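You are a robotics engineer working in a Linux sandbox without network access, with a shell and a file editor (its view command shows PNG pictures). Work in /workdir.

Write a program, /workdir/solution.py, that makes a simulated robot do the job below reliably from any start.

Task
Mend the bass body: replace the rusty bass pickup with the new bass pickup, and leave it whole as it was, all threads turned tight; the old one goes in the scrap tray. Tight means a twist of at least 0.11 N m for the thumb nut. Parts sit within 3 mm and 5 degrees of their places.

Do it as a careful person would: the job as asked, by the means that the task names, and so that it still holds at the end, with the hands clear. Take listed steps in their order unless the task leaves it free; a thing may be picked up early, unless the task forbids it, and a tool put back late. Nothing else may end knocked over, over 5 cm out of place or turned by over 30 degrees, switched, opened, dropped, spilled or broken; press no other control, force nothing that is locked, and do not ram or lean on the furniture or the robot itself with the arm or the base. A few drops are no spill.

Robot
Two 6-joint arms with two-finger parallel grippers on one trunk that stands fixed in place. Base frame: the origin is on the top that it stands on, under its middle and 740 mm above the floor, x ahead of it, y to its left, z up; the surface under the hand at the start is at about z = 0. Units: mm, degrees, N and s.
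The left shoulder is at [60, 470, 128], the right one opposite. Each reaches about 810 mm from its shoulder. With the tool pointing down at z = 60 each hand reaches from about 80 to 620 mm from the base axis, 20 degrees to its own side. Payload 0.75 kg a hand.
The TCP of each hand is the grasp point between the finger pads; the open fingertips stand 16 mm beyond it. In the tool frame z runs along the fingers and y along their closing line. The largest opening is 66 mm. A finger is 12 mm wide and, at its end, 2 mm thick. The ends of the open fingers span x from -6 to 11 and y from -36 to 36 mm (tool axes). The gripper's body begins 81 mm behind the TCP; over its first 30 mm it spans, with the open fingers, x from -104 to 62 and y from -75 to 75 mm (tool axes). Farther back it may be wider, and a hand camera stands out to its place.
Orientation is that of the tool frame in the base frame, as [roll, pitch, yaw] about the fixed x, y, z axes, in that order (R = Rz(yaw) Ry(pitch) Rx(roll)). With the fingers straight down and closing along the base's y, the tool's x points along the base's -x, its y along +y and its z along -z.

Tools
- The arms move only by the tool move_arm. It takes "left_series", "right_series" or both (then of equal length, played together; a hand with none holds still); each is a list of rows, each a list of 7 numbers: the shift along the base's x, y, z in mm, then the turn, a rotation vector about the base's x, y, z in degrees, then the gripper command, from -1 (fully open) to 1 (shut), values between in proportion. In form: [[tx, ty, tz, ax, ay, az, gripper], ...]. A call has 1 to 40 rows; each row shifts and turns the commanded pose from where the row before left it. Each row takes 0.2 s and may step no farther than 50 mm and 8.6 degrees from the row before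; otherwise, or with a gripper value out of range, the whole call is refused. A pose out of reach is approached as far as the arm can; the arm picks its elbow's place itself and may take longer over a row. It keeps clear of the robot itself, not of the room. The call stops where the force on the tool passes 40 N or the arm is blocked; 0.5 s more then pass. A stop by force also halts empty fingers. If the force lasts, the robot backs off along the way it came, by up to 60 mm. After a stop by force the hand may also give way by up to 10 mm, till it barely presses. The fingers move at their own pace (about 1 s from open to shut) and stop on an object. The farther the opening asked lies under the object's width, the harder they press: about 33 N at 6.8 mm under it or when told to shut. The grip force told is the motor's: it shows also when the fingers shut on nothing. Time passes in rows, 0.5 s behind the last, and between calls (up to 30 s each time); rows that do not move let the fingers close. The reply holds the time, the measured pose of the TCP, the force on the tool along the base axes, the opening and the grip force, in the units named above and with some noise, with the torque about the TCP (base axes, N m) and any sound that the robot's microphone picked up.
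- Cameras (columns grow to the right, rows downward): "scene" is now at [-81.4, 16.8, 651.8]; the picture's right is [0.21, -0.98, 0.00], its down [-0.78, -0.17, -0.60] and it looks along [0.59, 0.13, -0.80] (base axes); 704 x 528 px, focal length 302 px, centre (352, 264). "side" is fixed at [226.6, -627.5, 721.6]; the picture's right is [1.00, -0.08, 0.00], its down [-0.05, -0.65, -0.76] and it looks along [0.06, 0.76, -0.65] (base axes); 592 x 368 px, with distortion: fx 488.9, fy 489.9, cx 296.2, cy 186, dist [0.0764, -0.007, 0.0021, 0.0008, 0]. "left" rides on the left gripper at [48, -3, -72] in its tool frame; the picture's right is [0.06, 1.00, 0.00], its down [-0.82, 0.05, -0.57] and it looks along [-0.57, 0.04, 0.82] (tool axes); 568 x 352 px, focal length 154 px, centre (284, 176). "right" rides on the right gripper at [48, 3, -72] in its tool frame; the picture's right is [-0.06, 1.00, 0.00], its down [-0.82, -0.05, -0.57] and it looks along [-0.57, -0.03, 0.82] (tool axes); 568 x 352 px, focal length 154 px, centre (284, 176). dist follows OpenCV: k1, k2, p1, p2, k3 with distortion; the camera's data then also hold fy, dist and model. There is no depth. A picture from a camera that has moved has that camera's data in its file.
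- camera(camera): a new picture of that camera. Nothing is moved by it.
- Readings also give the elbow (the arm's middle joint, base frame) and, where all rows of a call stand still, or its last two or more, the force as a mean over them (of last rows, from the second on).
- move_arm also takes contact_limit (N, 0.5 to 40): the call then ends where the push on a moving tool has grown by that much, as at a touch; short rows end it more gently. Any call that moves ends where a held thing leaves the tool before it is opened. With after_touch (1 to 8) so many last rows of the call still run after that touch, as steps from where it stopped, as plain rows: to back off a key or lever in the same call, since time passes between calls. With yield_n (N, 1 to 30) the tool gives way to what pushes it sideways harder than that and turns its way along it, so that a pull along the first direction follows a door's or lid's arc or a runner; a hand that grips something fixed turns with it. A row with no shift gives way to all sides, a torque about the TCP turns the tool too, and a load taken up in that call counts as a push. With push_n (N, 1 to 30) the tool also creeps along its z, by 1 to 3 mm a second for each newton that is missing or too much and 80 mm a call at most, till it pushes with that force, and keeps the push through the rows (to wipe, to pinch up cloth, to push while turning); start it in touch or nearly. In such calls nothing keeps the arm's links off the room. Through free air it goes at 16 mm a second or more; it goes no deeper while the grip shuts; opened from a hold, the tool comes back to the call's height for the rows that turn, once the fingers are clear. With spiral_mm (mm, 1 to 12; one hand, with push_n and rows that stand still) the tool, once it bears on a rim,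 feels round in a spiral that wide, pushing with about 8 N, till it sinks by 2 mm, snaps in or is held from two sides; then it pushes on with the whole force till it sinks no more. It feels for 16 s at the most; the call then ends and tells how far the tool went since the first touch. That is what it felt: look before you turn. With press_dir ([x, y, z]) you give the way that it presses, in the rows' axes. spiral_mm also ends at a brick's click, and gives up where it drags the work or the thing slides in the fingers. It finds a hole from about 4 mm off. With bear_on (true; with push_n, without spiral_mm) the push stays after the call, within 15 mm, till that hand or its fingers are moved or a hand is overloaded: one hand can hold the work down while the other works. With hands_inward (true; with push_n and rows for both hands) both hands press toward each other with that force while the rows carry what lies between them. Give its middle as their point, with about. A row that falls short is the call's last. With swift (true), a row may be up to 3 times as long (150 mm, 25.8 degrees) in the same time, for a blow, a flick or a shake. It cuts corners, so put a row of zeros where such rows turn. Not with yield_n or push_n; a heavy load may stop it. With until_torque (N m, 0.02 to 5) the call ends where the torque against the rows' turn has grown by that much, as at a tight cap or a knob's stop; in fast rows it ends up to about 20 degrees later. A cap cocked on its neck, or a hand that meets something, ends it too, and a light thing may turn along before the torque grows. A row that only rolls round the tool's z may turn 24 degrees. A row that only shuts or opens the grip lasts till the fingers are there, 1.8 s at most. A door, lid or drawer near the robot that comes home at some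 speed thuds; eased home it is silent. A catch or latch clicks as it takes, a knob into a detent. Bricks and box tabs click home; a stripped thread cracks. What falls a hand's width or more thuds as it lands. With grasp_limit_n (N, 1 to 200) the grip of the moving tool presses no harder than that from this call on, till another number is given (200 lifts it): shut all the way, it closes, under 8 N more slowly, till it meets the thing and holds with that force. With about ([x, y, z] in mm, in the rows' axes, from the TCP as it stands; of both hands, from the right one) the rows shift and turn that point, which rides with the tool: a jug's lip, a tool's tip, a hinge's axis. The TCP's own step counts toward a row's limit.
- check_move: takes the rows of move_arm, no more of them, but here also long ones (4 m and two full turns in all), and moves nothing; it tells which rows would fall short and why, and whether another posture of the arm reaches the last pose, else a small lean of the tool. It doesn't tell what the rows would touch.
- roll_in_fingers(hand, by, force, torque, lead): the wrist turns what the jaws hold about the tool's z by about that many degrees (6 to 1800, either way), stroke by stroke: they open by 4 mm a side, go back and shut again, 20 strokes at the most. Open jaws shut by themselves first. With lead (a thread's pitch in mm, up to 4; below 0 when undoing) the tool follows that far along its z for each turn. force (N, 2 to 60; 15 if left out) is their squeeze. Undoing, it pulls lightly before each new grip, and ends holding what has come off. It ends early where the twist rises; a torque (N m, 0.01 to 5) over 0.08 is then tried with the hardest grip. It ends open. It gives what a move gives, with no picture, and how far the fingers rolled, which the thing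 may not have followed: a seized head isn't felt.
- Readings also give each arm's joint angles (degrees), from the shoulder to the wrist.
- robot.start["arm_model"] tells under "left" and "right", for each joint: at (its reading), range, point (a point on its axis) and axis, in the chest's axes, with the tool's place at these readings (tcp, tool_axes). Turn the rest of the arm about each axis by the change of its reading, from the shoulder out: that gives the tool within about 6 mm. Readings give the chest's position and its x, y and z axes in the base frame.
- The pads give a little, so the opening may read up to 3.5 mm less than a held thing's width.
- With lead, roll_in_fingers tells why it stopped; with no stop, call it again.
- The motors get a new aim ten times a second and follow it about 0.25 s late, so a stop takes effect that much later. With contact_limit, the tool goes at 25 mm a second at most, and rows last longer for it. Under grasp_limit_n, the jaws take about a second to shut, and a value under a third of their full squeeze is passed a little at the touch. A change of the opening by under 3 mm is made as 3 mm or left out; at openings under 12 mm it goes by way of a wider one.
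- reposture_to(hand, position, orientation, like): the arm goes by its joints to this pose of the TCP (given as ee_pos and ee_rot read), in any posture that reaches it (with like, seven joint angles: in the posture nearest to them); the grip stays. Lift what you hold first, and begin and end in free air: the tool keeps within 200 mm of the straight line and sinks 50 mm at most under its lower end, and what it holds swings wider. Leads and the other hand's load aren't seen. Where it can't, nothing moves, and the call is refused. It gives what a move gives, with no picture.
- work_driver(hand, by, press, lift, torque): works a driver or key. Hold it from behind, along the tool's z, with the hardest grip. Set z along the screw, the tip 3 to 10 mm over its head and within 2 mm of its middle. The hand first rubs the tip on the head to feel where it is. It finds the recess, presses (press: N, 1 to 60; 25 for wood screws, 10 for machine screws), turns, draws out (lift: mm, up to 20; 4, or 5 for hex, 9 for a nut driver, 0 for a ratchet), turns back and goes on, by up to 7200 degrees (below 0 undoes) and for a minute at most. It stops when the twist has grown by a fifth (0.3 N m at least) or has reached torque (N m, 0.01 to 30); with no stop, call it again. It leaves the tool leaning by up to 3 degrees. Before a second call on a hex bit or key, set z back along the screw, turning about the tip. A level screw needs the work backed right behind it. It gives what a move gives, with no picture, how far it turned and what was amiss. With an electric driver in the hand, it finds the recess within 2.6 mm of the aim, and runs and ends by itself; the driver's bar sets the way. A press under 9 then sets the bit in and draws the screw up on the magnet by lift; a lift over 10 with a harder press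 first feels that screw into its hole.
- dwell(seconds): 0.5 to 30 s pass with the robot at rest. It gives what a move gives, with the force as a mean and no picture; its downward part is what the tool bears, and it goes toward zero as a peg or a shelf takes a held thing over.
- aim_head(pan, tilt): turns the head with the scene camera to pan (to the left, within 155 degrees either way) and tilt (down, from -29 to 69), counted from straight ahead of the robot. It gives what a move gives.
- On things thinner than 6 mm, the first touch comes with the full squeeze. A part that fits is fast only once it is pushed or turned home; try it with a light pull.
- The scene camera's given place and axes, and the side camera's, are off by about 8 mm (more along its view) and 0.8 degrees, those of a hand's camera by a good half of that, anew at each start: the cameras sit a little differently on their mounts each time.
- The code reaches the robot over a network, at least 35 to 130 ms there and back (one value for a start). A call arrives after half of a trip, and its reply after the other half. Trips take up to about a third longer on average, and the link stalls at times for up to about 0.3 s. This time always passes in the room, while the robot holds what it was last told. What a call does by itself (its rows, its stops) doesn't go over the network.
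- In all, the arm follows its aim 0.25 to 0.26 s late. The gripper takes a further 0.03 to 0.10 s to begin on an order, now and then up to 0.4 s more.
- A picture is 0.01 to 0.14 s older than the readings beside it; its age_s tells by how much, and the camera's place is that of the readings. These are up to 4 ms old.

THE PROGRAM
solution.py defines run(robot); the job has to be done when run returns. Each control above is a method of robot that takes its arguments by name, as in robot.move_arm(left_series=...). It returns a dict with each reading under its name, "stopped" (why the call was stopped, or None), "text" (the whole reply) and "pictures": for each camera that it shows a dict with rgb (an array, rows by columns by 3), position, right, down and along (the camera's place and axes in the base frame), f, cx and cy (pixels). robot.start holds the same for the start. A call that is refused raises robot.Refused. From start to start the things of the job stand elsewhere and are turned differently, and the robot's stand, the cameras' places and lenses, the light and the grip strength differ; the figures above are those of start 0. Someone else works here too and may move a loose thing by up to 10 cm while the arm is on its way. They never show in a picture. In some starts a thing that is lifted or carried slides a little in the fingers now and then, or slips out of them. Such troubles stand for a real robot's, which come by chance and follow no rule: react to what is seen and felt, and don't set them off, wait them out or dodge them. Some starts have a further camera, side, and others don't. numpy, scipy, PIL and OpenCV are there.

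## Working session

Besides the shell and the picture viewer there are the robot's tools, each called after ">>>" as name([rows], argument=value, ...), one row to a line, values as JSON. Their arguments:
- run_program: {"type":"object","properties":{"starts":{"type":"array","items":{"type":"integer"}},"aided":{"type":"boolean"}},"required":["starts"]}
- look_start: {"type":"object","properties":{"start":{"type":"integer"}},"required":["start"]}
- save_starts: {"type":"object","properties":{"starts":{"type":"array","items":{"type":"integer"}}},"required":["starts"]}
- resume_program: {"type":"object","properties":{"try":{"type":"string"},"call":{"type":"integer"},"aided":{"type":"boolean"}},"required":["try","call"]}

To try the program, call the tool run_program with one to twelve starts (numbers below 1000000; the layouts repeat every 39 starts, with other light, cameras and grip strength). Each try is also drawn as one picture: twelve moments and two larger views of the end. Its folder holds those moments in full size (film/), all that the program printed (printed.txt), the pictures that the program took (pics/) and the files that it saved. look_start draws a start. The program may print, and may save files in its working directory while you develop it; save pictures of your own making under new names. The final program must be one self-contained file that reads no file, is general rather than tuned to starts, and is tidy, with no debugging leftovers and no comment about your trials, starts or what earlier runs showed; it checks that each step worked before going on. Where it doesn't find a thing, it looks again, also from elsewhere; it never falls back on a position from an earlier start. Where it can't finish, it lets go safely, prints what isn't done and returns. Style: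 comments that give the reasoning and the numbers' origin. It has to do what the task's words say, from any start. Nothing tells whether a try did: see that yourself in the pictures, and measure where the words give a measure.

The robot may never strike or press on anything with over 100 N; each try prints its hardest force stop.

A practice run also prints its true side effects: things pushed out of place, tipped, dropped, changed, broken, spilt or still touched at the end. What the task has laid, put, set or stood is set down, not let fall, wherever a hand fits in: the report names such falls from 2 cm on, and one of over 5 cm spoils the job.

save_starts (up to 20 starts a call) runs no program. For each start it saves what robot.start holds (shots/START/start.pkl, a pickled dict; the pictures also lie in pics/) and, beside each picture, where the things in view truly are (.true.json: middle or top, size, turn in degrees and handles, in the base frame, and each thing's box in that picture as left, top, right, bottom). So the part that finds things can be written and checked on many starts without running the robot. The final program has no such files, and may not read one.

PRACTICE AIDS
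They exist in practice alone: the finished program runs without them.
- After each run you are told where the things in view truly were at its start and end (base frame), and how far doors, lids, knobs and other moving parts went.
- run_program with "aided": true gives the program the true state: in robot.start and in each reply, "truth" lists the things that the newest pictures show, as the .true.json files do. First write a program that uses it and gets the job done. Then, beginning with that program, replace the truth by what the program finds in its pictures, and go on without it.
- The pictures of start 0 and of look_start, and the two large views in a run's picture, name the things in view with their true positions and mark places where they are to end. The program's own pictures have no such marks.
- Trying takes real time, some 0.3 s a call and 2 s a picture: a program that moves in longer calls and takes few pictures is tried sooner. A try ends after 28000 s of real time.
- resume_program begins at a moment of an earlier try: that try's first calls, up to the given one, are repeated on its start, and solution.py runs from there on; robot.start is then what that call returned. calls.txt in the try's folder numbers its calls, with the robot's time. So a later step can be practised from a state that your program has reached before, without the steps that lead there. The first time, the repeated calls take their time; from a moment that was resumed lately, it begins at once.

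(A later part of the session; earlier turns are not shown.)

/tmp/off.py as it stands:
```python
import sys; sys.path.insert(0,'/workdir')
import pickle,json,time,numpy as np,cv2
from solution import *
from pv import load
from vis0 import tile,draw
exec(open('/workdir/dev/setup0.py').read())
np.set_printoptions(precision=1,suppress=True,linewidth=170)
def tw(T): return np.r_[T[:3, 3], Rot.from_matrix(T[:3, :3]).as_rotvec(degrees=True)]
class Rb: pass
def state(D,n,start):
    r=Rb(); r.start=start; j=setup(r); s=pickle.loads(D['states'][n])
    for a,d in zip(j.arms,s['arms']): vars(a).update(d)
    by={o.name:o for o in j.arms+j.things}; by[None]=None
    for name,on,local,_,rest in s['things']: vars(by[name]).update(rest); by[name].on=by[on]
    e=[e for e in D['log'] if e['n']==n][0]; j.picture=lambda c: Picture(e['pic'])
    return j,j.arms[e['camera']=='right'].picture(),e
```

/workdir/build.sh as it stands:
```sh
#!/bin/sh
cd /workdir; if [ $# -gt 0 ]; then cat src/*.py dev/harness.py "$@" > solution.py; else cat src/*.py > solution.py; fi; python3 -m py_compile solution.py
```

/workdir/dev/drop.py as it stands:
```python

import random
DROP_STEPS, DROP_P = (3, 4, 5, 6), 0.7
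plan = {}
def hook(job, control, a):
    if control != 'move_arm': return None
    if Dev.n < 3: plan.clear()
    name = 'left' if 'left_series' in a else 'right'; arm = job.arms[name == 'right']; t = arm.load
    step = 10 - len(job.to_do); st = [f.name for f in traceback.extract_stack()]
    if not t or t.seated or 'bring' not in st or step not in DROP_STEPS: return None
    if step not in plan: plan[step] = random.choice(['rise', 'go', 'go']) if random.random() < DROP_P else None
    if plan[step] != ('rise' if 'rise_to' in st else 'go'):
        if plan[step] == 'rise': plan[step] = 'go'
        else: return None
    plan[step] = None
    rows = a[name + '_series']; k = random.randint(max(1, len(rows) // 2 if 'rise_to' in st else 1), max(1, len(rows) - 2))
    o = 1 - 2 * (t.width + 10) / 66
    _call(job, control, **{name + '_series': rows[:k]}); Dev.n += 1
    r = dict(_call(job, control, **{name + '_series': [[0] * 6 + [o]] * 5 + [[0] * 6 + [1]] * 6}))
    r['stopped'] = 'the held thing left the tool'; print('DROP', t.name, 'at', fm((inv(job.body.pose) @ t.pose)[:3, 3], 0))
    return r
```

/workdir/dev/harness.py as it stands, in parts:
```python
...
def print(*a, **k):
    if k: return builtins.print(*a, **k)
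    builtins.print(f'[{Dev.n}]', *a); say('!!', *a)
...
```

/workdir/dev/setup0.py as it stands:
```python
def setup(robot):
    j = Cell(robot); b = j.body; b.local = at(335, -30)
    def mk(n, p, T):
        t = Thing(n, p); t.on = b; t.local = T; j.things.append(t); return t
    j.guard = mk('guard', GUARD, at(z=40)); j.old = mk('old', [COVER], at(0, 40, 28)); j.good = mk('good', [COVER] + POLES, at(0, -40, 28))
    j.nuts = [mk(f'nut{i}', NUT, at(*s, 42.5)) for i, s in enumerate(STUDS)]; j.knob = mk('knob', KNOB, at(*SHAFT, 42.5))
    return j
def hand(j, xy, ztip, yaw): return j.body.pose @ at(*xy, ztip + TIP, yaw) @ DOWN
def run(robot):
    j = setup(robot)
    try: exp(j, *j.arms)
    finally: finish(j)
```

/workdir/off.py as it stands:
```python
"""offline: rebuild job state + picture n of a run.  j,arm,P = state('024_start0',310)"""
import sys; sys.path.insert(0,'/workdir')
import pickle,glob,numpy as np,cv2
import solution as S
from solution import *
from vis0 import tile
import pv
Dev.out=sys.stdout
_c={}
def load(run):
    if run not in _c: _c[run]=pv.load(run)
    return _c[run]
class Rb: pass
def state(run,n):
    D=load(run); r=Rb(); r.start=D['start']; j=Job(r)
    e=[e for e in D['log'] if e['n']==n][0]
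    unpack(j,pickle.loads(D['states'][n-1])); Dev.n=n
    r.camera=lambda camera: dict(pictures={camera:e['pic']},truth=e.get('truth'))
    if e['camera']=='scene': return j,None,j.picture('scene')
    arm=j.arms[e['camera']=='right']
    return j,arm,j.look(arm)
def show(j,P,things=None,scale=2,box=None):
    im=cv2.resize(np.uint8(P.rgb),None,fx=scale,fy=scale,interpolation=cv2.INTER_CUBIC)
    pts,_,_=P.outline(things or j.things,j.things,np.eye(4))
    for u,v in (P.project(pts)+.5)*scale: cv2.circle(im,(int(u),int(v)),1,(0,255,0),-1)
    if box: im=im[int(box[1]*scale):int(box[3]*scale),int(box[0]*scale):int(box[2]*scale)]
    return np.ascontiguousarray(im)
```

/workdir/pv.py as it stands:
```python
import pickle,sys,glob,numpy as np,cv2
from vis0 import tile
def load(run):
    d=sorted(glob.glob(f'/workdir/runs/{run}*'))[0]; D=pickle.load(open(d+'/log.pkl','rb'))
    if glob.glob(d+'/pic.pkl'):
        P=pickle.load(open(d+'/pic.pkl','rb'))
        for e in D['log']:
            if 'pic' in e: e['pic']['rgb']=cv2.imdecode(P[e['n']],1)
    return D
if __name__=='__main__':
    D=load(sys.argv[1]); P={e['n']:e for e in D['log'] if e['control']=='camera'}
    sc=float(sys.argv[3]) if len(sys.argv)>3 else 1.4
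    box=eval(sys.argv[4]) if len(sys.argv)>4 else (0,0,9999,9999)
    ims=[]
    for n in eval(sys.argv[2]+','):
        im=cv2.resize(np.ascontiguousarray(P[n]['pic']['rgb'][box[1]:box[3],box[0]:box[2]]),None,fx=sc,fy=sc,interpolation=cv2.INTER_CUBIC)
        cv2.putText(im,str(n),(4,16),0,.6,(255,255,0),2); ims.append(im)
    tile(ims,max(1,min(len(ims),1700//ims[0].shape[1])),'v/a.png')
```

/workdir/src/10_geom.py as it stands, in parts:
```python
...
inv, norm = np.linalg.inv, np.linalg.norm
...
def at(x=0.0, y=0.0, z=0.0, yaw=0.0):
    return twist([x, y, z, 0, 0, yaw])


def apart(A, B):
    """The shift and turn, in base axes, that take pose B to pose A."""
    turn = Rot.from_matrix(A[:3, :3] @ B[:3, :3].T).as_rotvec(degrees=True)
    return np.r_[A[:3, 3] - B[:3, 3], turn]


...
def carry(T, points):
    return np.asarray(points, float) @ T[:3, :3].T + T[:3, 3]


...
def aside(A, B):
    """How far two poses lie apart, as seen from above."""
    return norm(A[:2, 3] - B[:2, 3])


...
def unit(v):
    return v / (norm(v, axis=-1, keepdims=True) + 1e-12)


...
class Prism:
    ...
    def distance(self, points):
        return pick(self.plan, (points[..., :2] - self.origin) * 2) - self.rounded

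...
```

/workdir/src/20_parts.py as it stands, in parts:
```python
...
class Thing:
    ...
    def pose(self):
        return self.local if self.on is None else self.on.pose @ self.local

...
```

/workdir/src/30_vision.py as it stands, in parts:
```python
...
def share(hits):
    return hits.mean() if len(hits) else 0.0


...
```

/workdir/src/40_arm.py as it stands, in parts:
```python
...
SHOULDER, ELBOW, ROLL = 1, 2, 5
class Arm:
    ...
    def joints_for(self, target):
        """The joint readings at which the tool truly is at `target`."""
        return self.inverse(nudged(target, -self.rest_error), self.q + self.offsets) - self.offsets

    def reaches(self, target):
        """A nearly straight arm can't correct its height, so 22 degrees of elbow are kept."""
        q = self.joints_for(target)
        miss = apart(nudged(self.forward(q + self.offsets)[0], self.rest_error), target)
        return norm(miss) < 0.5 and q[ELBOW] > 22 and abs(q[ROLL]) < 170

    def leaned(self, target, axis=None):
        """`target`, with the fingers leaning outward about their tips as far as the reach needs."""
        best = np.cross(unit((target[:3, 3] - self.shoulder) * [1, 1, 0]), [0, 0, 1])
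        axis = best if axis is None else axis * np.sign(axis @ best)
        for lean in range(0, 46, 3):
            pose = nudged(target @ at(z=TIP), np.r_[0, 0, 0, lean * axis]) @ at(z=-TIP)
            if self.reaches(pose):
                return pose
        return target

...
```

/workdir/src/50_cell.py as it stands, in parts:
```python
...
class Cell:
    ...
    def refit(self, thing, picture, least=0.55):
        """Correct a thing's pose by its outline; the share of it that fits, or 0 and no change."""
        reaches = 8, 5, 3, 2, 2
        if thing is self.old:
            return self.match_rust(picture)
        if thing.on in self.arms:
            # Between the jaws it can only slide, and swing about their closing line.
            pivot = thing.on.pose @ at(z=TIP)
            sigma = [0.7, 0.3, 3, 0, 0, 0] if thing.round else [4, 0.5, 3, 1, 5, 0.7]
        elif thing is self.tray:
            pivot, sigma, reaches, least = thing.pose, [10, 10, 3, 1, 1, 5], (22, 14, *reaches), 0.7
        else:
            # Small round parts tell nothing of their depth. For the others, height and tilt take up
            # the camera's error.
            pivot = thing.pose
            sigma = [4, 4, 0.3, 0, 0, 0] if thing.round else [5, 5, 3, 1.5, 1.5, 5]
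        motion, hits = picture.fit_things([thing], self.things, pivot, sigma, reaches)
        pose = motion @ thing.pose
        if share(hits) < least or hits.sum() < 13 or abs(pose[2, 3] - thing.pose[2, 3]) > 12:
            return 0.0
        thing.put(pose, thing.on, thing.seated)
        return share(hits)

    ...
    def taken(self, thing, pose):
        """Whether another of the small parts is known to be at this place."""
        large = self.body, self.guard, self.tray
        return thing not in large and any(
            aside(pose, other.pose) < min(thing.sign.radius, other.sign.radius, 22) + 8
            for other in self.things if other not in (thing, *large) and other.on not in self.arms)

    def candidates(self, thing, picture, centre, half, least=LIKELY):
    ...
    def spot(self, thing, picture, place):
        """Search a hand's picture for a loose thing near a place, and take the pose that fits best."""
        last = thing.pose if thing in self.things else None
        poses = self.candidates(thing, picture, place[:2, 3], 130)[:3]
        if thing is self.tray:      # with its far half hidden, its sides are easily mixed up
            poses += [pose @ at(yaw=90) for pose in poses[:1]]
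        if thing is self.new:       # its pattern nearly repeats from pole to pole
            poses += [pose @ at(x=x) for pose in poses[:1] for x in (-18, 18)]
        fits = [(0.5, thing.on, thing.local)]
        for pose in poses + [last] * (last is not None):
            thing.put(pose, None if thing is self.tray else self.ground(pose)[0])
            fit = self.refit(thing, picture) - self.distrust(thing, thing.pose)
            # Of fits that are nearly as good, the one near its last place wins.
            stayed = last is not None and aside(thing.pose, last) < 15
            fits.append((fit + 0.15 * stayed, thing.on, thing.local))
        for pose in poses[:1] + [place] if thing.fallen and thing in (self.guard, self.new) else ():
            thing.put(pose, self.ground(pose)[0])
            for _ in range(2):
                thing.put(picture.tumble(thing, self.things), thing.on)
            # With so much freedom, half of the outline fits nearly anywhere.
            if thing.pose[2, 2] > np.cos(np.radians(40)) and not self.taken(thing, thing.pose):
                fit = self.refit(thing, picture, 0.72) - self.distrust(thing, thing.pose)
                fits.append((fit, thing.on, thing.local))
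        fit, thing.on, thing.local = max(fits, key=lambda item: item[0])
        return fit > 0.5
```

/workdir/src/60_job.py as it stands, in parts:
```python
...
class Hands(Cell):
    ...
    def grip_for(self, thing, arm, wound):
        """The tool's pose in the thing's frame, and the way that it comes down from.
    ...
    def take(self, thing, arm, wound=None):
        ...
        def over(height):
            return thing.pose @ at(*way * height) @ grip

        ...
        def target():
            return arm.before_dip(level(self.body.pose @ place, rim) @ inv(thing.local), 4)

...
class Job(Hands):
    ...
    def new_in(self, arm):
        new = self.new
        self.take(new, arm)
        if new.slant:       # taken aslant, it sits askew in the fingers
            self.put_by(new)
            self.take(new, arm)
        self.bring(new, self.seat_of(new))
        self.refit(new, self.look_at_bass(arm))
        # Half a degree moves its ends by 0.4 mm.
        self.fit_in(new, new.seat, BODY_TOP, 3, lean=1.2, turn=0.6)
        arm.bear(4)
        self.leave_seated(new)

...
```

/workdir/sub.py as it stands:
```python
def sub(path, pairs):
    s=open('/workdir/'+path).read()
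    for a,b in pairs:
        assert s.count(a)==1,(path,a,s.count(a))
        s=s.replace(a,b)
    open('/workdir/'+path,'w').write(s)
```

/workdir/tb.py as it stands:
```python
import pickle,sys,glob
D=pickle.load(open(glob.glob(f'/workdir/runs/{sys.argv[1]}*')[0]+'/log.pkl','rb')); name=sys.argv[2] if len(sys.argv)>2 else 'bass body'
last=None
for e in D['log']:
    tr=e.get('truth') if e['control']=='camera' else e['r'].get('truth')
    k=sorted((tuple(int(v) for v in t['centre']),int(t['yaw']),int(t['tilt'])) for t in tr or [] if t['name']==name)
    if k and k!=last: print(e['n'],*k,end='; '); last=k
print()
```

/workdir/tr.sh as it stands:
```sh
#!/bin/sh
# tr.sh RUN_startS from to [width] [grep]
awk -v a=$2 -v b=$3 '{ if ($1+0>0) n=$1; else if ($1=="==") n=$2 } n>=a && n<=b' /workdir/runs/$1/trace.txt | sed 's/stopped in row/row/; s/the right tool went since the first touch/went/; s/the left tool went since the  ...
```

```bash
cd /workdir; cat > /tmp/t.py <<'E'
import sys; sys.path.insert(0,'/workdir')
from off import *
D=load('038_start7')
for e in D['log']:
    if e['n'] in (336,337,346,348,351,361) and 'r' in e:
        r=e['r']; builtins.print(e['n'],r['left_ee_pos'],r['left_ee_rot'],r['left_joint angles'],r['left_elbow'],[l for l in r['text'].split('\n') if 'reach' in l])
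builtins.print(D['start']['arm_model']['left']['range'])
E
python3 /tmp/t.py; grep -l "out of reach" runs/03[1-8]*/trace.txt | while read f; do echo "$f $(grep -c 'out of reach' $f) $(grep -m1 'out of reach' $f | cut -c1-70)"; done
```

```text
337 [219.3, 382.7, 31.1] [-179.1, 0.0, -156.3] [28.1, -19.6, 0.0, 151.4, 0.8, 47.5, 51.2] [20.9, 491.0, 430.9] []
346 [206.7, 390.5, 48.6] [-180.0, 0.3, -148.5] [28.8, -25.7, 0.0, 151.6, -0.3, 54.0, 60.4] [-7.0, 507.0, 423.9] []
348 [206.6, 390.2, 47.6] [-180.0, 0.3, -148.5] [28.9, -25.5, 0.0, 151.7, -0.3, 53.7, 60.5] [-5.9, 507.0, 423.9] ["left hand out of reach, approached as far as the arm can: row 1 (row 1: the arm would meet the robot's body; short by 3.0 mm and 0.0 degrees)"]
351 [206.3, 390.4, 47.2] [179.9, 0.3, -148.5] [28.9, -25.5, 0.0, 151.8, -0.3, 53.7, 60.5] [-6.1, 506.0, 424.0] ["left hand out of reach, approached as far as the arm can: row 1 (row 1: the arm would meet the robot's body; short by 3.0 mm and 0.0 degrees)"]
361 [205.6, 391.5, 45.5] [179.4, 0.1, -148.9] [28.9, -25.1, 0.0, 151.8, -0.5, 53.8, 60.2] [-3.9, 505.1, 425.1] []
[[-175.0, 175.0], [-104.0, 70.0], [0.0, 0.0], [2.0, 178.0], [-175.0, 175.0], [-105.0, 126.0], [-175.0, 175.0]]
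runs/035_start30/trace.txt 1 479 L bring.go *[-43.1 -5.3 75.9|-6.1 -1.3 93.6] F[-3 5 -1] M0.03 g33.
runs/036_start38/trace.txt 6 431 L travel.go [31.9 32.1 158.1|-7.3 2.4 0.8] F[-1 3 1] M-0.03 g49.0 
runs/038_start7/trace.txt 6 348 L descend.go [-120.6 423.5 32.5|0.6 -0.5 29.5] F[0 -1 2] M0.03 g49
```

```bash
cd /workdir; python3 - <<'E'
from sub import sub
sub('src/40_arm.py',[('''        """A nearly straight arm can't correct its height, so 22 degrees of elbow are kept."""''',
'''        """A nearly straight arm can't correct its height, and one folded to 152 degrees meets itself."""'''),
("q[ELBOW] > 22 and","22 < q[ELBOW] < 149 and"),
('''        """`target`, with the fingers leaning outward about their tips as far as the reach needs."""
        best = np.cross(unit((target[:3, 3] - self.shoulder) * [1, 1, 0]), [0, 0, 1])
''','''        """`target`, with the fingers leaning out or in about their tips as far as the reach needs."""
        away = (target[:3, 3] - self.shoulder) * [1, 1, 0]
        best = np.cross(unit(away), [0, 0, 1 if norm(away) > 350 else -1])
''')])
sub('src/50_cell.py',[('''        if share(hits) < least or hits.sum() < 13 or abs(pose[2, 3] - thing.pose[2, 3]) > 12:
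''','''        if share(hits) < least or hits.sum() < 13 or abs(pose[2, 3] - thing.pose[2, 3]) > 12 or self.taken(thing, pose):
'''),
('''        large = self.body, self.guard, self.tray
        return thing not in large and any(
            aside(pose, other.pose) < min(thing.sign.radius, other.sign.radius, 22) + 8
            for other in self.things if other not in (thing, *large) and other.on not in self.arms)
''','''        small = [part for part in (self.knob, *self.nuts, self.old, self.good, self.new) if part.on not in self.arms]
        return thing in small and any(
            other.prisms[0].distance(carry(inv(other.pose), pose[:3, 3])) < min(thing.sign.radius - 2, 14)
            for other in small if other is not thing and other in self.things)
'''),
("            if thing.pose[2, 2] > np.cos(np.radians(40)) and not self.taken(thing, thing.pose):","            if thing.pose[2, 2] > np.cos(np.radians(40)):")])
sub('src/60_job.py',[("            return thing.pose @ at(*way * height) @ grip","            return arm.leaned(thing.pose @ at(*way * height) @ grip)"),
('''        if new.slant:       # taken aslant, it sits askew in the fingers
''','''        if new.local[2, 2] > -np.cos(np.radians(5)):     # taken aslant, it would go in askew
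''')])
E
./build.sh dev/none.py
cat > /tmp/t.py <<'E'
import sys; sys.path.insert(0,'/workdir')
from off import *
for n,xy in ((343,(310,0)),(365,(310,0))):
    j,arm,P=state('038_start1',n); builtins.print(j.spot(j.new,P,at(*xy)), j.new.pose[:3,3])
for run,n in (('038_start7',347),('038_start2',321)):
    j,arm,P=state(run,n); g,way=j.grip_for(j.new,arm,None)
    for h in (0,21):
        T=j.new.pose@at(*way*h)@g; L=arm.leaned(T); builtins.print(run,apart(L,T),arm.reaches(L),arm.joints_for(L))
E
python3 /tmp/t.py | grep -v FAILED
```

```text
344   look [0.4 -0.4 -0.6 0.2 -0.1 0.1] 242/270 
344   cand new pickup
False [268.5 157.7   0. ]
366   look [-1.1 1.5 0.7 0.0 -0.3 -0.4] 175/199 
366   cand new pickup
False [318.2 -65.4  37.7]
348   look [0.0 0.0 0.0 0.0 0.0 0.0] UNSURE
038_start7 [ 2.2 -1.2 -0.2  4.3  7.9  0. ] True [ 28.6 -14.9 148.2  -0.3  54.9  59.9]
038_start7 [ 1.5 -0.8 -0.1  2.9  5.3  0. ] True [ 28.6 -21.2 147.9  -0.2  58.5  59.9]
322   look [-0.1 -0.2 -0.5 0.2 0.1 -0.1] 172/179 
038_start2 [-0.8  1.3  0.5 -5.2 -3.   0. ] True [ 62.   55.7  31.5  -7.7 107.5  51.4]
038_start2 [-1.2  2.   0.7 -7.8 -4.5 -0. ] True [ 62.4  54.8  29.   -7.7 108.   51.7]
```

```bash
cd /workdir; sed -i 's/22 < q\[ELBOW\] < 149/22 < q[ELBOW] < 150/' src/40_arm.py; sed -i 's/^DROP_STEPS, DROP_P = .*/DROP_STEPS, DROP_P = (4, 5), 0.9/' dev/drop.py; ./build.sh dev/drop.py
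```

```text
(no output)
```

>>> run_program(starts=[7,2,1,9,12,16], aided=true)

```text
start 7: the program ran to its end; ended at 768 s after 400 calls; force stops 0; side effects: none; picture: runs/039_start7/film.png
truly, at the start (base frame, mm): bass pickguard middle [326.0, -40.0, 49.0], turned -90.0 degrees; bass pickup middle [335.0, -70.0, 42.0], turned -90.0 degrees; bass pickup middle [219.0, 382.0, 14.0], turned -68.0 degrees; thumb nut middle [403.0, 51.0, 48.0], turned -90.0 degrees; thumb nut middle [263.0, -107.0, 48.0], turned -90.0 degrees; volume knob middle [253.0, 43.0, 53.0], turned -90.0 degrees; rusty bass pickup middle [335.0, 10.0, 42.0], turned -90.0 degrees; scrap tray top [246.0, 251.0, 4.0], turned -62.0 degrees; bass body middle [336.0, -23.0, 27.0], turned -90.0 degrees; bass body leaflet middle [603.0, -102.0, 139.0], turned -88.0 degrees; string retainer middle [321.0, -275.0, 14.0], turned 180.0 degrees; bushing nut middle [275.0, -275.0, 20.0], turned -90.0 degrees; scrap tray middle [246.0, 251.0, 12.0], turned -62.0 degrees; bushing nut middle [225.0, -275.0, 20.0], turned -90.0 degrees; string nut middle [365.0, -305.0, 18.0], turned 0.0 degrees; parts board middle [295.0, -305.0, 10.0], turned -90.0 degrees
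truly, at the end (base frame, mm): bass pickguard middle [94.0, -177.0, 9.0], turned -90.0 degrees; bass pickup middle [335.0, -71.0, 42.0], turned -90.0 degrees; bass pickup middle [320.0, 187.0, 17.0], turned 106.0 degrees; thumb nut middle [405.0, 105.0, 46.0], turned -155.0 degrees; thumb nut middle [424.0, -168.0, 46.0], turned 114.0 degrees; volume knob middle [276.0, 109.0, 50.0], turned -90.0 degrees; rusty bass pickup middle [241.0, 252.0, 18.0], turned -61.0 degrees; scrap tray top [245.0, 252.0, 4.0], turned -62.0 degrees; bushing nut middle [275.0, -275.0, 20.0], turned -90.0 degrees; bushing nut middle [225.0, -275.0, 20.0], turned -90.0 degrees; bushing nut middle [275.0, -330.0, 20.0], turned -90.0 degrees; bushing nut middle [225.0, -330.0, 20.0], turned -90.0 degrees; string retainer middle [321.0, -275.0, 14.0], turned 180.0 degrees; scrap tray middle [245.0, 252.0, 12.0], turned -62.0 degrees; truss rod cover middle [321.0, -329.0, 17.0], turned -90.0 degrees; parts board middle [295.0, -305.0, 10.0], turned -90.0 degrees
[299] DROP rusty pickup at 1 39 66
[300] the rusty pickup slipped out of the fingers; trying again
[312] the rusty pickup slipped out of the fingers; trying again
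[348] DROP new pickup at -48 225 92
[349] the new pickup slipped out of the fingers; trying again
[387] Stopped: the new pickup is nowhere to be seen. Not done: put the new pickup in; put the pickguard back; screw a thumb nut tight; screw a thumb nut tight; press the volume knob on

start 2: the program ran to its end; ended at 1732 s after 914 calls; force stops 0; side effects: none; picture: runs/039_start2/film.png
truly, at the start (base frame, mm): bass pickguard middle [326.0, -40.0, 49.0], turned -90.0 degrees; bass pickup middle [335.0, -70.0, 42.0], turned -90.0 degrees; bass pickup middle [293.0, 237.0, 14.0], turned 143.0 degrees; thumb nut middle [403.0, 51.0, 48.0], turned -90.0 degrees; thumb nut middle [263.0, -107.0, 48.0], turned -90.0 degrees; volume knob middle [253.0, 43.0, 53.0], turned -90.0 degrees; rusty bass pickup middle [335.0, 10.0, 42.0], turned -90.0 degrees; scrap tray top [131.0, 279.0, 4.0], turned 8.0 degrees; bass body middle [336.0, -22.0, 27.0], turned -90.0 degrees; bushing nut middle [275.0, -275.0, 20.0], turned -90.0 degrees; string retainer middle [321.0, -275.0, 14.0], turned -180.0 degrees; bushing nut middle [225.0, -275.0, 20.0], turned -90.0 degrees; scrap tray middle [131.0, 279.0, 12.0], turned 8.0 degrees; parts board middle [295.0, -305.0, 10.0], turned -90.0 degrees; string nut middle [365.0, -305.0, 18.0], turned 0.0 degrees; bushing nut middle [275.0, -330.0, 20.0], turned -90.0 degrees
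truly, at the end (base frame, mm): bass pickguard middle [324.0, -42.0, 49.0], turned -89.0 degrees; bass pickup middle [335.0, -72.0, 42.0], turned -89.0 degrees; bass pickup middle [333.0, 8.0, 42.0], turned -88.0 degrees; thumb nut middle [400.0, 51.0, 48.0], turned -67.0 degrees; thumb nut middle [264.0, -111.0, 48.0], turned -36.0 degrees; volume knob middle [250.0, 39.0, 53.0], turned -88.0 degrees; rusty bass pickup middle [115.0, 322.0, 21.0], turned 5.0 degrees; scrap tray top [145.0, 317.0, 4.0], turned 28.0 degrees; bushing nut middle [275.0, -275.0, 20.0], turned -90.0 degrees; bushing nut middle [225.0, -275.0, 20.0], turned -90.0 degrees; bushing nut middle [275.0, -330.0, 20.0], turned -90.0 degrees; bushing nut middle [225.0, -330.0, 20.0], turned -90.0 degrees; string retainer middle [321.0, -275.0, 14.0], turned -180.0 degrees; truss rod cover middle [321.0, -328.0, 17.0], turned -90.0 degrees; parts board middle [295.0, -305.0, 10.0], turned -90.0 degrees; string nut middle [365.0, -305.0, 18.0], turned 0.0 degrees
[261] the pickguard slipped out of the fingers; trying again
[305] DROP rusty pickup at -76 141 92
[306] the rusty pickup slipped out of the fingers; trying again
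[333] the rusty pickup isn't in the scrap tray; trying again
[352] the rusty pickup is no longer where it was seen; trying again
[368] the rusty pickup is no longer where it was seen; trying again
[386] the rusty pickup is no longer where it was seen; trying again
[402] the rusty pickup is no longer where it was seen; trying again
[418] the rusty pickup is no longer where it was seen; trying again
[434] the rusty pickup is no longer where it was seen; trying again
[471] DROP pickguard at -146 -42 87
[472] the pickguard slipped out of the fingers; trying again
[603] thumb nut tightened with 0.30 N m
[716] thumb nut tightened with 0.26 N m
[755] the rusty pickup is no longer where it was seen; trying again
[773] the rusty pickup is no longer where it was seen; trying again
[791] the rusty pickup is no longer where it was seen; trying again
[827] the left hand finds no ground; trying again
[840] the left hand finds no ground; trying again
[853] the left hand finds no ground; trying again
[866] the left hand finds no ground; trying again
[879] the left hand finds no ground; trying again
[880] Stopped: it went amiss eight times. Not done: put the rusty pickup in the scrap tray
[890] the left hand finds no ground; trying again
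[901] the left hand finds no ground; trying again

start 1: the program ran to its end; ended at 736 s after 375 calls; force stops 0; side effects: none; picture: runs/039_start1/film.png
truly, at the start (base frame, mm): bass pickguard middle [326.0, -40.0, 49.0], turned -90.0 degrees; bass pickup middle [335.0, -70.0, 42.0], turned -90.0 degrees; bass pickup middle [257.0, 386.0, 14.0], turned 162.0 degrees; thumb nut middle [403.0, 51.0, 48.0], turned -90.0 degrees; thumb nut middle [263.0, -107.0, 48.0], turned -90.0 degrees; volume knob middle [253.0, 43.0, 53.0], turned -90.0 degrees; rusty bass pickup middle [335.0, 10.0, 42.0], turned -90.0 degrees; scrap tray top [488.0, 313.0, 4.0], turned -117.0 degrees; bass body middle [336.0, -23.0, 27.0], turned -90.0 degrees; scrap tray middle [488.0, 313.0, 12.0], turned -117.0 degrees; bushing nut middle [275.0, -275.0, 20.0], turned -90.0 degrees; string retainer middle [321.0, -275.0, 14.0], turned 180.0 degrees; bushing nut middle [225.0, -275.0, 20.0], turned -90.0 degrees; bass body leaflet middle [607.0, 2.0, 139.0], turned -89.0 degrees; parts board middle [295.0, -305.0, 10.0], turned -90.0 degrees; string nut middle [365.0, -305.0, 18.0], turned 0.0 degrees
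truly, at the end (base frame, mm): bass pickguard middle [87.0, -193.0, 9.0], turned -89.0 degrees; bass pickup middle [334.0, -70.0, 42.0], turned -89.0 degrees; bass pickup middle [262.0, 315.0, 17.0], turned -7.0 degrees; thumb nut middle [403.0, 108.0, 46.0], turned -134.0 degrees; thumb nut middle [426.0, -168.0, 46.0], turned 113.0 degrees; volume knob middle [273.0, 109.0, 50.0], turned -91.0 degrees; rusty bass pickup middle [486.0, 311.0, 18.0], turned -117.0 degrees; scrap tray top [488.0, 313.0, 4.0], turned -117.0 degrees; bushing nut middle [275.0, -275.0, 20.0], turned -90.0 degrees; bushing nut middle [225.0, -275.0, 20.0], turned -90.0 degrees; bushing nut middle [275.0, -330.0, 20.0], turned -90.0 degrees; bushing nut middle [225.0, -330.0, 20.0], turned -90.0 degrees; string retainer middle [321.0, -275.0, 14.0], turned 180.0 degrees; parts board middle [295.0, -305.0, 10.0], turned -90.0 degrees; truss rod cover middle [321.0, -329.0, 17.0], turned -90.0 degrees; string nut middle [365.0, -305.0, 18.0], turned 0.0 degrees
[281] DROP rusty pickup at -1 39 73
[282] the rusty pickup slipped out of the fingers; trying again
[314] the new pickup is no longer where it was seen; trying again
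[327] DROP new pickup at -30 315 92
[328] the new pickup slipped out of the fingers; trying again
[363] Stopped: the new pickup is nowhere to be seen. Not done: put the new pickup in; put the pickguard back; screw a thumb nut tight; screw a thumb nut tight; press the volume knob on

start 9: the program ran to its end; ended at 792 s after 404 calls; force stops 0; side effects: none; picture: runs/039_start9/film.png
truly, at the start (base frame, mm): bass pickguard middle [326.0, -40.0, 49.0], turned -90.0 degrees; bass pickup middle [335.0, -70.0, 42.0], turned -90.0 degrees; bass pickup middle [510.0, 256.0, 14.0], turned -66.0 degrees; thumb nut middle [403.0, 51.0, 48.0], turned -90.0 degrees; thumb nut middle [263.0, -107.0, 48.0], turned -90.0 degrees; volume knob middle [253.0, 43.0, 53.0], turned -90.0 degrees; rusty bass pickup middle [335.0, 10.0, 42.0], turned -90.0 degrees; scrap tray top [214.0, 296.0, 4.0], turned 141.0 degrees; bass body middle [336.0, -23.0, 27.0], turned -90.0 degrees; bass body leaflet middle [588.0, -136.0, 139.0], turned -87.0 degrees; string retainer middle [321.0, -275.0, 14.0], turned 180.0 degrees; scrap tray middle [214.0, 296.0, 12.0], turned 141.0 degrees; bushing nut middle [275.0, -275.0, 20.0], turned -90.0 degrees; string nut middle [365.0, -305.0, 18.0], turned 0.0 degrees; bushing nut middle [225.0, -275.0, 20.0], turned -90.0 degrees; parts board middle [295.0, -305.0, 10.0], turned -90.0 degrees
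truly, at the end (base frame, mm): bass pickguard middle [90.0, -181.0, 9.0], turned -90.0 degrees; bass pickup middle [334.0, -70.0, 42.0], turned -89.0 degrees; bass pickup middle [407.0, 127.0, 61.0], turned -76.0 degrees; thumb nut middle [403.0, 108.0, 46.0], turned -124.0 degrees; thumb nut middle [425.0, -166.0, 46.0], turned 115.0 degrees; volume knob middle [271.0, 109.0, 50.0], turned -90.0 degrees; rusty bass pickup middle [213.0, 302.0, 18.0], turned 141.0 degrees; scrap tray top [214.0, 296.0, 4.0], turned 141.0 degrees; bushing nut middle [275.0, -275.0, 20.0], turned -90.0 degrees; bushing nut middle [225.0, -275.0, 20.0], turned -90.0 degrees; bushing nut middle [275.0, -330.0, 20.0], turned -90.0 degrees; bushing nut middle [225.0, -330.0, 20.0], turned -90.0 degrees; string retainer middle [321.0, -275.0, 14.0], turned 180.0 degrees; scrap tray middle [214.0, 296.0, 12.0], turned 141.0 degrees; truss rod cover middle [321.0, -329.0, 17.0], turned -90.0 degrees; parts board middle [295.0, -305.0, 10.0], turned -90.0 degrees
[318] DROP new pickup at 77 144 94
[319] the new pickup slipped out of the fingers; trying again
[346] the new pickup is no longer where it was seen; trying again
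[391] Stopped: the new pickup is nowhere to be seen. Not done: put the new pickup in; put the pickguard back; screw a thumb nut tight; screw a thumb nut tight; press the volume knob on

start 12: the program ran to its end; ended at 1728 s after 811 calls; force stops 0; side effects: none; picture: runs/039_start12/film.png
truly, at the start (base frame, mm): bass pickguard middle [326.0, -40.0, 49.0], turned -90.0 degrees; bass pickup middle [335.0, -70.0, 42.0], turned -90.0 degrees; bass pickup middle [178.0, 282.0, 14.0], turned -64.0 degrees; thumb nut middle [403.0, 51.0, 48.0], turned -90.0 degrees; thumb nut middle [263.0, -107.0, 48.0], turned -90.0 degrees; volume knob middle [253.0, 43.0, 53.0], turned -90.0 degrees; rusty bass pickup middle [335.0, 10.0, 42.0], turned -90.0 degrees; scrap tray top [324.0, 278.0, 4.0], turned 30.0 degrees; bass body middle [336.0, -23.0, 27.0], turned -90.0 degrees; bass body leaflet middle [584.0, -129.0, 139.0], turned -88.0 degrees; string retainer middle [321.0, -275.0, 14.0], turned 180.0 degrees; bushing nut middle [275.0, -275.0, 20.0], turned -90.0 degrees; bushing nut middle [225.0, -275.0, 20.0], turned -90.0 degrees; string nut middle [365.0, -305.0, 18.0], turned 0.0 degrees; scrap tray middle [324.0, 278.0, 12.0], turned 30.0 degrees; parts board middle [295.0, -305.0, 10.0], turned -90.0 degrees
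truly, at the end (base frame, mm): bass pickguard middle [77.0, -188.0, 9.0], turned -89.0 degrees; bass pickup middle [332.0, -76.0, 42.0], turned -91.0 degrees; bass pickup middle [324.0, 4.0, 42.0], turned 89.0 degrees; thumb nut middle [406.0, 99.0, 46.0], turned -157.0 degrees; thumb nut middle [420.0, -175.0, 46.0], turned 113.0 degrees; volume knob middle [268.0, 119.0, 50.0], turned -94.0 degrees; rusty bass pickup middle [319.0, 282.0, 18.0], turned -150.0 degrees; scrap tray top [324.0, 278.0, 4.0], turned 30.0 degrees; bushing nut middle [275.0, -275.0, 20.0], turned -90.0 degrees; bushing nut middle [225.0, -275.0, 20.0], turned -90.0 degrees; bushing nut middle [275.0, -330.0, 20.0], turned -90.0 degrees; bushing nut middle [225.0, -330.0, 20.0], turned -90.0 degrees; string retainer middle [321.0, -275.0, 14.0], turned 180.0 degrees; truss rod cover middle [321.0, -329.0, 17.0], turned -90.0 degrees; parts board middle [295.0, -305.0, 10.0], turned -90.0 degrees; scrap tray middle [324.0, 278.0, 12.0], turned 30.0 degrees
[285] DROP rusty pickup at -1 41 61
[286] the rusty pickup slipped out of the fingers; trying again
[325] DROP new pickup at -120 251 88
[326] the new pickup slipped out of the fingers; trying again
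[366] the new pickup doesn't sit in its place; trying again
[404] the new pickup doesn't sit in its place; trying again
[414] the new pickup is no longer where it was seen; trying again
[487] the pickguard doesn't sit in its place; trying again
[518] the pickguard didn't go in; trying again
[595] the pickguard didn't go in; trying again
[671] the pickguard didn't go in; trying again
[699] the pickguard didn't go in; trying again
[734] the pickguard didn't go in; trying again
[765] the pickguard didn't go in; trying again
[797] the pickguard didn't go in; trying again
[799] Stopped: it went amiss eight times. Not done: put the pickguard back; screw a thumb nut tight; screw a thumb nut tight; press the volume knob on

start 16: the program ran to its end; ended at 1298 s after 673 calls; force stops 0; side effects: none; picture: runs/039_start16/film.png
truly, at the start (base frame, mm): bass pickguard middle [326.0, -40.0, 49.0], turned -90.0 degrees; bass pickup middle [335.0, -70.0, 42.0], turned -90.0 degrees; bass pickup middle [383.0, 385.0, 14.0], turned 44.0 degrees; thumb nut middle [403.0, 51.0, 48.0], turned -90.0 degrees; thumb nut middle [263.0, -107.0, 48.0], turned -90.0 degrees; volume knob middle [253.0, 43.0, 53.0], turned -90.0 degrees; rusty bass pickup middle [335.0, 10.0, 42.0], turned -90.0 degrees; scrap tray top [252.0, 243.0, 4.0], turned -88.0 degrees; bass body middle [336.0, -23.0, 27.0], turned -90.0 degrees; scrap tray middle [252.0, 243.0, 12.0], turned -88.0 degrees; bushing nut middle [275.0, -275.0, 20.0], turned -90.0 degrees; string retainer middle [321.0, -275.0, 14.0], turned 180.0 degrees; bushing nut middle [225.0, -275.0, 20.0], turned -90.0 degrees; bass body leaflet middle [610.0, -49.0, 139.0], turned -100.0 degrees; parts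 board middle [295.0, -305.0, 10.0], turned -90.0 degrees; string nut middle [365.0, -305.0, 18.0], turned 0.0 degrees
truly, at the end (base frame, mm): bass pickguard middle [324.0, -43.0, 49.0], turned -90.0 degrees; bass pickup middle [334.0, -74.0, 42.0], turned -89.0 degrees; bass pickup middle [333.0, 6.0, 42.0], turned 91.0 degrees; thumb nut middle [401.0, 48.0, 48.0], turned -53.0 degrees; thumb nut middle [263.0, -111.0, 48.0], turned -37.0 degrees; volume knob middle [251.0, 38.0, 53.0], turned -93.0 degrees; rusty bass pickup middle [243.0, 250.0, 18.0], turned -89.0 degrees; scrap tray top [250.0, 243.0, 4.0], turned -87.0 degrees; bushing nut middle [225.0, -275.0, 20.0], turned -90.0 degrees; bushing nut middle [275.0, -275.0, 20.0], turned -90.0 degrees; bushing nut middle [225.0, -330.0, 20.0], turned -90.0 degrees; bushing nut middle [275.0, -330.0, 20.0], turned -90.0 degrees; string retainer middle [321.0, -275.0, 14.0], turned 180.0 degrees; scrap tray middle [250.0, 243.0, 12.0], turned -87.0 degrees; parts board middle [295.0, -305.0, 10.0], turned -90.0 degrees; truss rod cover middle [321.0, -329.0, 17.0], turned -90.0 degrees
[281] DROP rusty pickup at -12 73 87
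[282] the rusty pickup slipped out of the fingers; trying again
[293] the hand doesn't come to rest over the rusty pickup; trying again
[307] the jaws missed the rusty pickup; trying again
[355] DROP new pickup at 41 297 92
[356] the new pickup slipped out of the fingers; trying again
[511] thumb nut tightened with 0.29 N m
[632] thumb nut tightened with 0.24 N m
[669] The bass has its new pickup and is whole again.
```

```bash
cd /workdir; python3 tb.py 039_start12 | cut -c1-900; ./tr.sh 039_start12 414 520 140 | grep -vE "settle|rise_to" | head -90
```

```text
1 ((336, -23, 27), -90, 0); 49 ((335, -22, 27), -90, 0); 203 ((336, -23, 27), -90, 0); 286 ((335, -23, 27), -90, 0); 516 ((335, -24, 27), -90, 0); 686 ((334, -25, 27), -90, 0); 690 ((334, -26, 27), -90, 0); 730 ((333, -26, 27), -90, 0); 732 ((334, -26, 27), -90, 0); 751 ((333, -27, 27), -91, 0); 792 ((333, -28, 27), -91, 0); 
414   look [0.0 0.1 0.1 0.0 0.1 0.0] 187/191 
414   refit new pickup [] 36/85 FAILED
!! the new pickup is no longer where it was seen; trying again
415 L back_off.jaws [-1.2 40.1 66.1|0.6 2.2 0.0] F[4 -6 1] g58.8 
417 L travel.go [12.7 35.3 97.0|-0.2 0.3 0.0] F[-4 7 -1] g48.6 
418   look [0.0 -0.1 -0.1 0.1 -0.1 -0.1] 245/261 
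418   cand new pickup
418   refit new pickup [] 62/121 FAILED
419 L travel.go [-78.4 309.2 186.5|-0.2 0.5 -0.6] F[2 -3 2] g48.6 
420 R places_to_look.overview *[-250.8 -152.4 -0.1|0.3 0.4 0.3] F[-0 -0 0] g11.1 
421   cand new pickup [534 -86 0 82] [332 2 28 0]
422 L travel.go [209.4 -59.2 102.9|-26.9 31.1 9.7] F[-7 9 1] g48.6 
423   look [] 0/0 UNSURE
423   cand new pickup
423   refit new pickup [] 0/0 FAILED
424 L travel.go [11.2 28.5 89.8|0.2 -0.6 -1.0] F[5 -7 -0] g48.6 
425   look [0.1 0.1 0.0 0.0 0.1 0.0] 214/222 
425   cand new pickup
425   refit new pickup [] 46/95 FAILED
426 L travel.go [21.1 23.3 139.6|-1.2 2.4 -0.1] F[-4 6 -2] g48.6 
427 R places_to_look.overview *[-250.7 -152.2 -0.1|0.3 0.4 0.2] F[-0 -0 0] g11.1 
428   cand new pickup [514 40 0 7] [526 -72 0 172] [330 4 28 0]
429 L travel.go [194.0 73.1 92.7|-12.4 11.6 1.2] F[-6 6 -1] g48.6 
430   look [] 16/16 UNSURE
430   cand new pickup
430   refit new pickup [] 0/0 FAILED
431 L travel.go [201.4 -44.3 99.1|-25.3 29.0 7.9] F[-3 5 1] g48.6 
432   look [] 0/0 UNSURE
432   cand new pickup
432   refit new pickup [] 0/0 FAILED
433 L travel.go [-29.5 24.3 92.5|-0.1 0.1 -0.6] F[4 -8 0] g48.6 
434   look [-0.1 0.1 0.2] 203/212 
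434   cand new pickup [315 9 28 0]
434   refit new pickup [] 40/81 FAILED
434   refit new pickup [] 28/80 FAILED
434   refit new pickup [0.5 0.7 0.9 0.2 -2.1 -0.1] 45/81 
434   refit new pickup [] 43/84 FAILED
435 L travel.go [-1.2 39.6 85.2|-1.7 -0.4 -0.3] F[4 -7 0] g48.6 
436   look [0.2 -0.2 -0.2 -0.1 0.0 0.1] 217/239 
436   refit new pickup [0.1 0.0 -0.2 -0.3 -0.3 0.6] 63/104 
437 L descend.go [-2.3 39.5 65.4|-2.3 -0.1 -0.2] F[3 -6 0] g48.6 
438   look [0.1 0.0 0.0 0.1 0.0 0.0] 174/199 
438   refit new pickup [0.4 0.0 -0.6 -0.4 -0.4 -0.2] 62/102 
439 L descend.go [-2.6 39.3 44.3|-2.9 0.7 -0.3] F[-0 -0 -0] g48.6 
440   look [0.1 0.0 0.1] 132/158 
440   refit new pickup [-0.1 0.1 0.2 0.4 1.0 0.0] 59/104 
444 L take.jaws [0.0 39.7 44.4|-2.5 1.3 0.1] F[-0 1 -0] g33.6 
447 L bring.go *[0.0 39.1 88.5|-0.2 0.3 -0.1] F[-4 6 -3] g33.6 
448   look [-0.2 0.1 -0.1] 244/269 
448   refit new pickup [] 45/112 FAILED
449 L fit_in.go *[-0.6 39.7 50.8|-0.5 0.8 -0.2] F[1 -1 -0] g33.6 
450   look [0.2 0.1 0.0 0.0 0.1 0.0] 198/214 
450   refit new pickup [] 45/112 FAILED
453 L fit_in.dip *[-0.8 40.8 38.2|-0.3 0.7 0.0] F[0 -0 1] g33.6 
454 L fit_in.bear *[-1.0 41.0 33.7|-0.3 0.5 -0.2] F[4 -6 2] g33.6 
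455 L fit_in.bear *[-0.7 41.1 31.7|-0.4 0.6 -0.2] F[3 -5 1] g33.6 
456 L fit_in.bear *[-1.0 40.8 30.0|-0.4 0.7 -0.2] F[2 -4 1] g33.6 
457 L new_in.bear *[-1.0 40.8 28.7|-0.4 0.6 -0.2] F[-0 -0 4] g33.6 
458 L let_go.jaws [-0.8 41.8 45.0|-0.9 1.6 0.0] F[-2 4 -0] g48.6 
461   look [-0.3 0.1 0.1 0.0 -0.1 0.0] 223/242 
461   refit new pickup [-0.9 -0.7 1.2 -3.5 -1.6 0.5] 68/107 
== 461 (6, withdraw
462 L travel.go [-80.9 309.4 188.4|0.0 0.4 -0.4] F[2 -2 1] g48.6 
== 462 (6, guard_on
464 R bring.go *[-109.4 4.6 84.0|-0.3 -0.6 -0.3] F[-2 -5 -2] g11.1 
465   look [0.5 0.5 1.3 -1.0 0.2 -0.4] 114/134 
465   refit pickguard [0.1 -0.2 -0.3 0.5 -0.3 0.0] 139/158 
466 R bring.go *[2.5 5.7 85.9|-0.4 -0.4 -0.3] F[-5 -6 -3] g11.1 
467 R fit_in.go *[-0.4 1.5 60.7|0.1 0.3 0.0] F[5 8 -1] g11.1 
468   look [] 65/122 UNSURE
468   refit pickguard [0.0 0.2 -0.1] 155/158 
471 R fit_in.dip *[-0.5 -0.1 56.3|-0.1 -0.4 -0.2] F[-2 -3 -0] g11.1 
472 R fit_in.bear *[-1.1 -0.3 55.2|0.3 -0.4 -0.4] F[2 1 4] g11.1 
473 R fit_in.bear *[-1.6 -0.8 52.4|0.4 -0.4 -0.7] F[1 0 4] g11.1 
474 R fit_in.bear *[-1.6 -0.8 52.3|0.4 -0.3 -0.7] F[-1 -1 3] g11.1 
475 R fit_in.bear *[-1.3 -0.8 48.7|0.3 -0.5 -0.7] F[5 7 7] g11.4 
476 R fit_in.bear *[-1.3 -0.8 48.7|0.3 -0.5 -0.7] F[3 3 4] g11.4 
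477 R fit_in.bear *[-1.2 -1.0 47.4|0.2 -0.7 -0.6] F[5 7 11] g11.4 
478 R fit_in.bear *[-1.2 -1.0 47.5|0.2 -0.7 -0.6] F[1 1 5] g11.4 
479 R fit_in.bear *[-1.2 -1.2 47.2|0.1 -0.8 -0.5] F[4 5 13] g11.4 
480 R fit_in.feel *[-0.6 0.9 43.4|-0.4 -2.3 -1.0] F[-2 -3 1] g12.0 went: [0.4, 0.9, -3.7] | SANK!
481 R fit_in.bear *[-0.6 0.9 43.1|-0.3 -2.3 -1.0] F[-1 -1 8] g12.0 
482 R guard_on.bear *[-0.6 1.0 43.1|-0.3 -2.4 -1.0] F[4 5 12] g12.0 
483 R let_go.jaws [71.8 -8.5 48.5|-0.1 -1.9 88.4] F[2 0 6] g38.7 
487   look [0.5 -0.7 -1.6 1.2 -0.4 0.5] 117/190 
487   refit pickguard [-1.1 -0.7 9.9 0.4 6.7 -0.4] 193/193 
!! the pickguard doesn't sit in its place; trying again
488 R back_off.jaws [73.0 -8.7 86.3|-0.6 -3.2 88.9] F[-0 0 -2] g49.2 
489 R travel.go [14.9 -3.3 94.8|-0.3 1.0 -0.1] F[2 3 -1] g27.0 
490   look [0.4 -0.1 1.1 -0.3 0.3 0.0] 139/226 
```

```bash
cd /workdir; python3 pv.py 039_start12 335,418,461,487 1.4 "(60,0,510,300)"; python3 tb.py 039_start12 "bass pickup" | cut -c1-2500 | tr ';' '\n' | sed -n '3,14p'
```

```text
 326 ((215, 216, 14), 106, 180) ((335, -70, 42), -90, 0)
 352 ((215, 215, 95), 106, 180) ((335, -70, 42), -90, 0)
 353 ((331, 9, 93), 90, 171) ((335, -70, 42), -90, 0)
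 355 ((332, 10, 59), 90, 171) ((335, -70, 42), -90, 0)
 357 ((333, 10, 55), 91, 171) ((335, -70, 42), -90, 0)
 358 ((332, 11, 51), 91, 171) ((335, -70, 42), -90, 0)
 359 ((333, 11, 51), 91, 171) ((335, -70, 42), -90, 0)
 360 ((330, 9, 44), 90, 171) ((335, -70, 42), -90, 0)
 361 ((331, 9, 44), 90, 171) ((335, -70, 42), -90, 0)
 363 ((330, 9, 42), 90, 180) ((335, -70, 42), -90, 0)
 375 ((331, 9, 42), 90, 180) ((335, -70, 42), -90, 0)
 386 ((331, 9, 42), 91, 180) ((335, -70, 42), -90, 0)Traceback (most recent call last):
  File "/workdir/pv.py", line 16, in <module>
    im=cv2.resize(np.ascontiguousarray(P[n]['pic']['rgb'][box[1]:box[3],box[0]:box[2]]),None,fx=sc,fy=sc,interpolation=cv2.INTER_CUBIC)
                                       ~^^^
KeyError: 335
```

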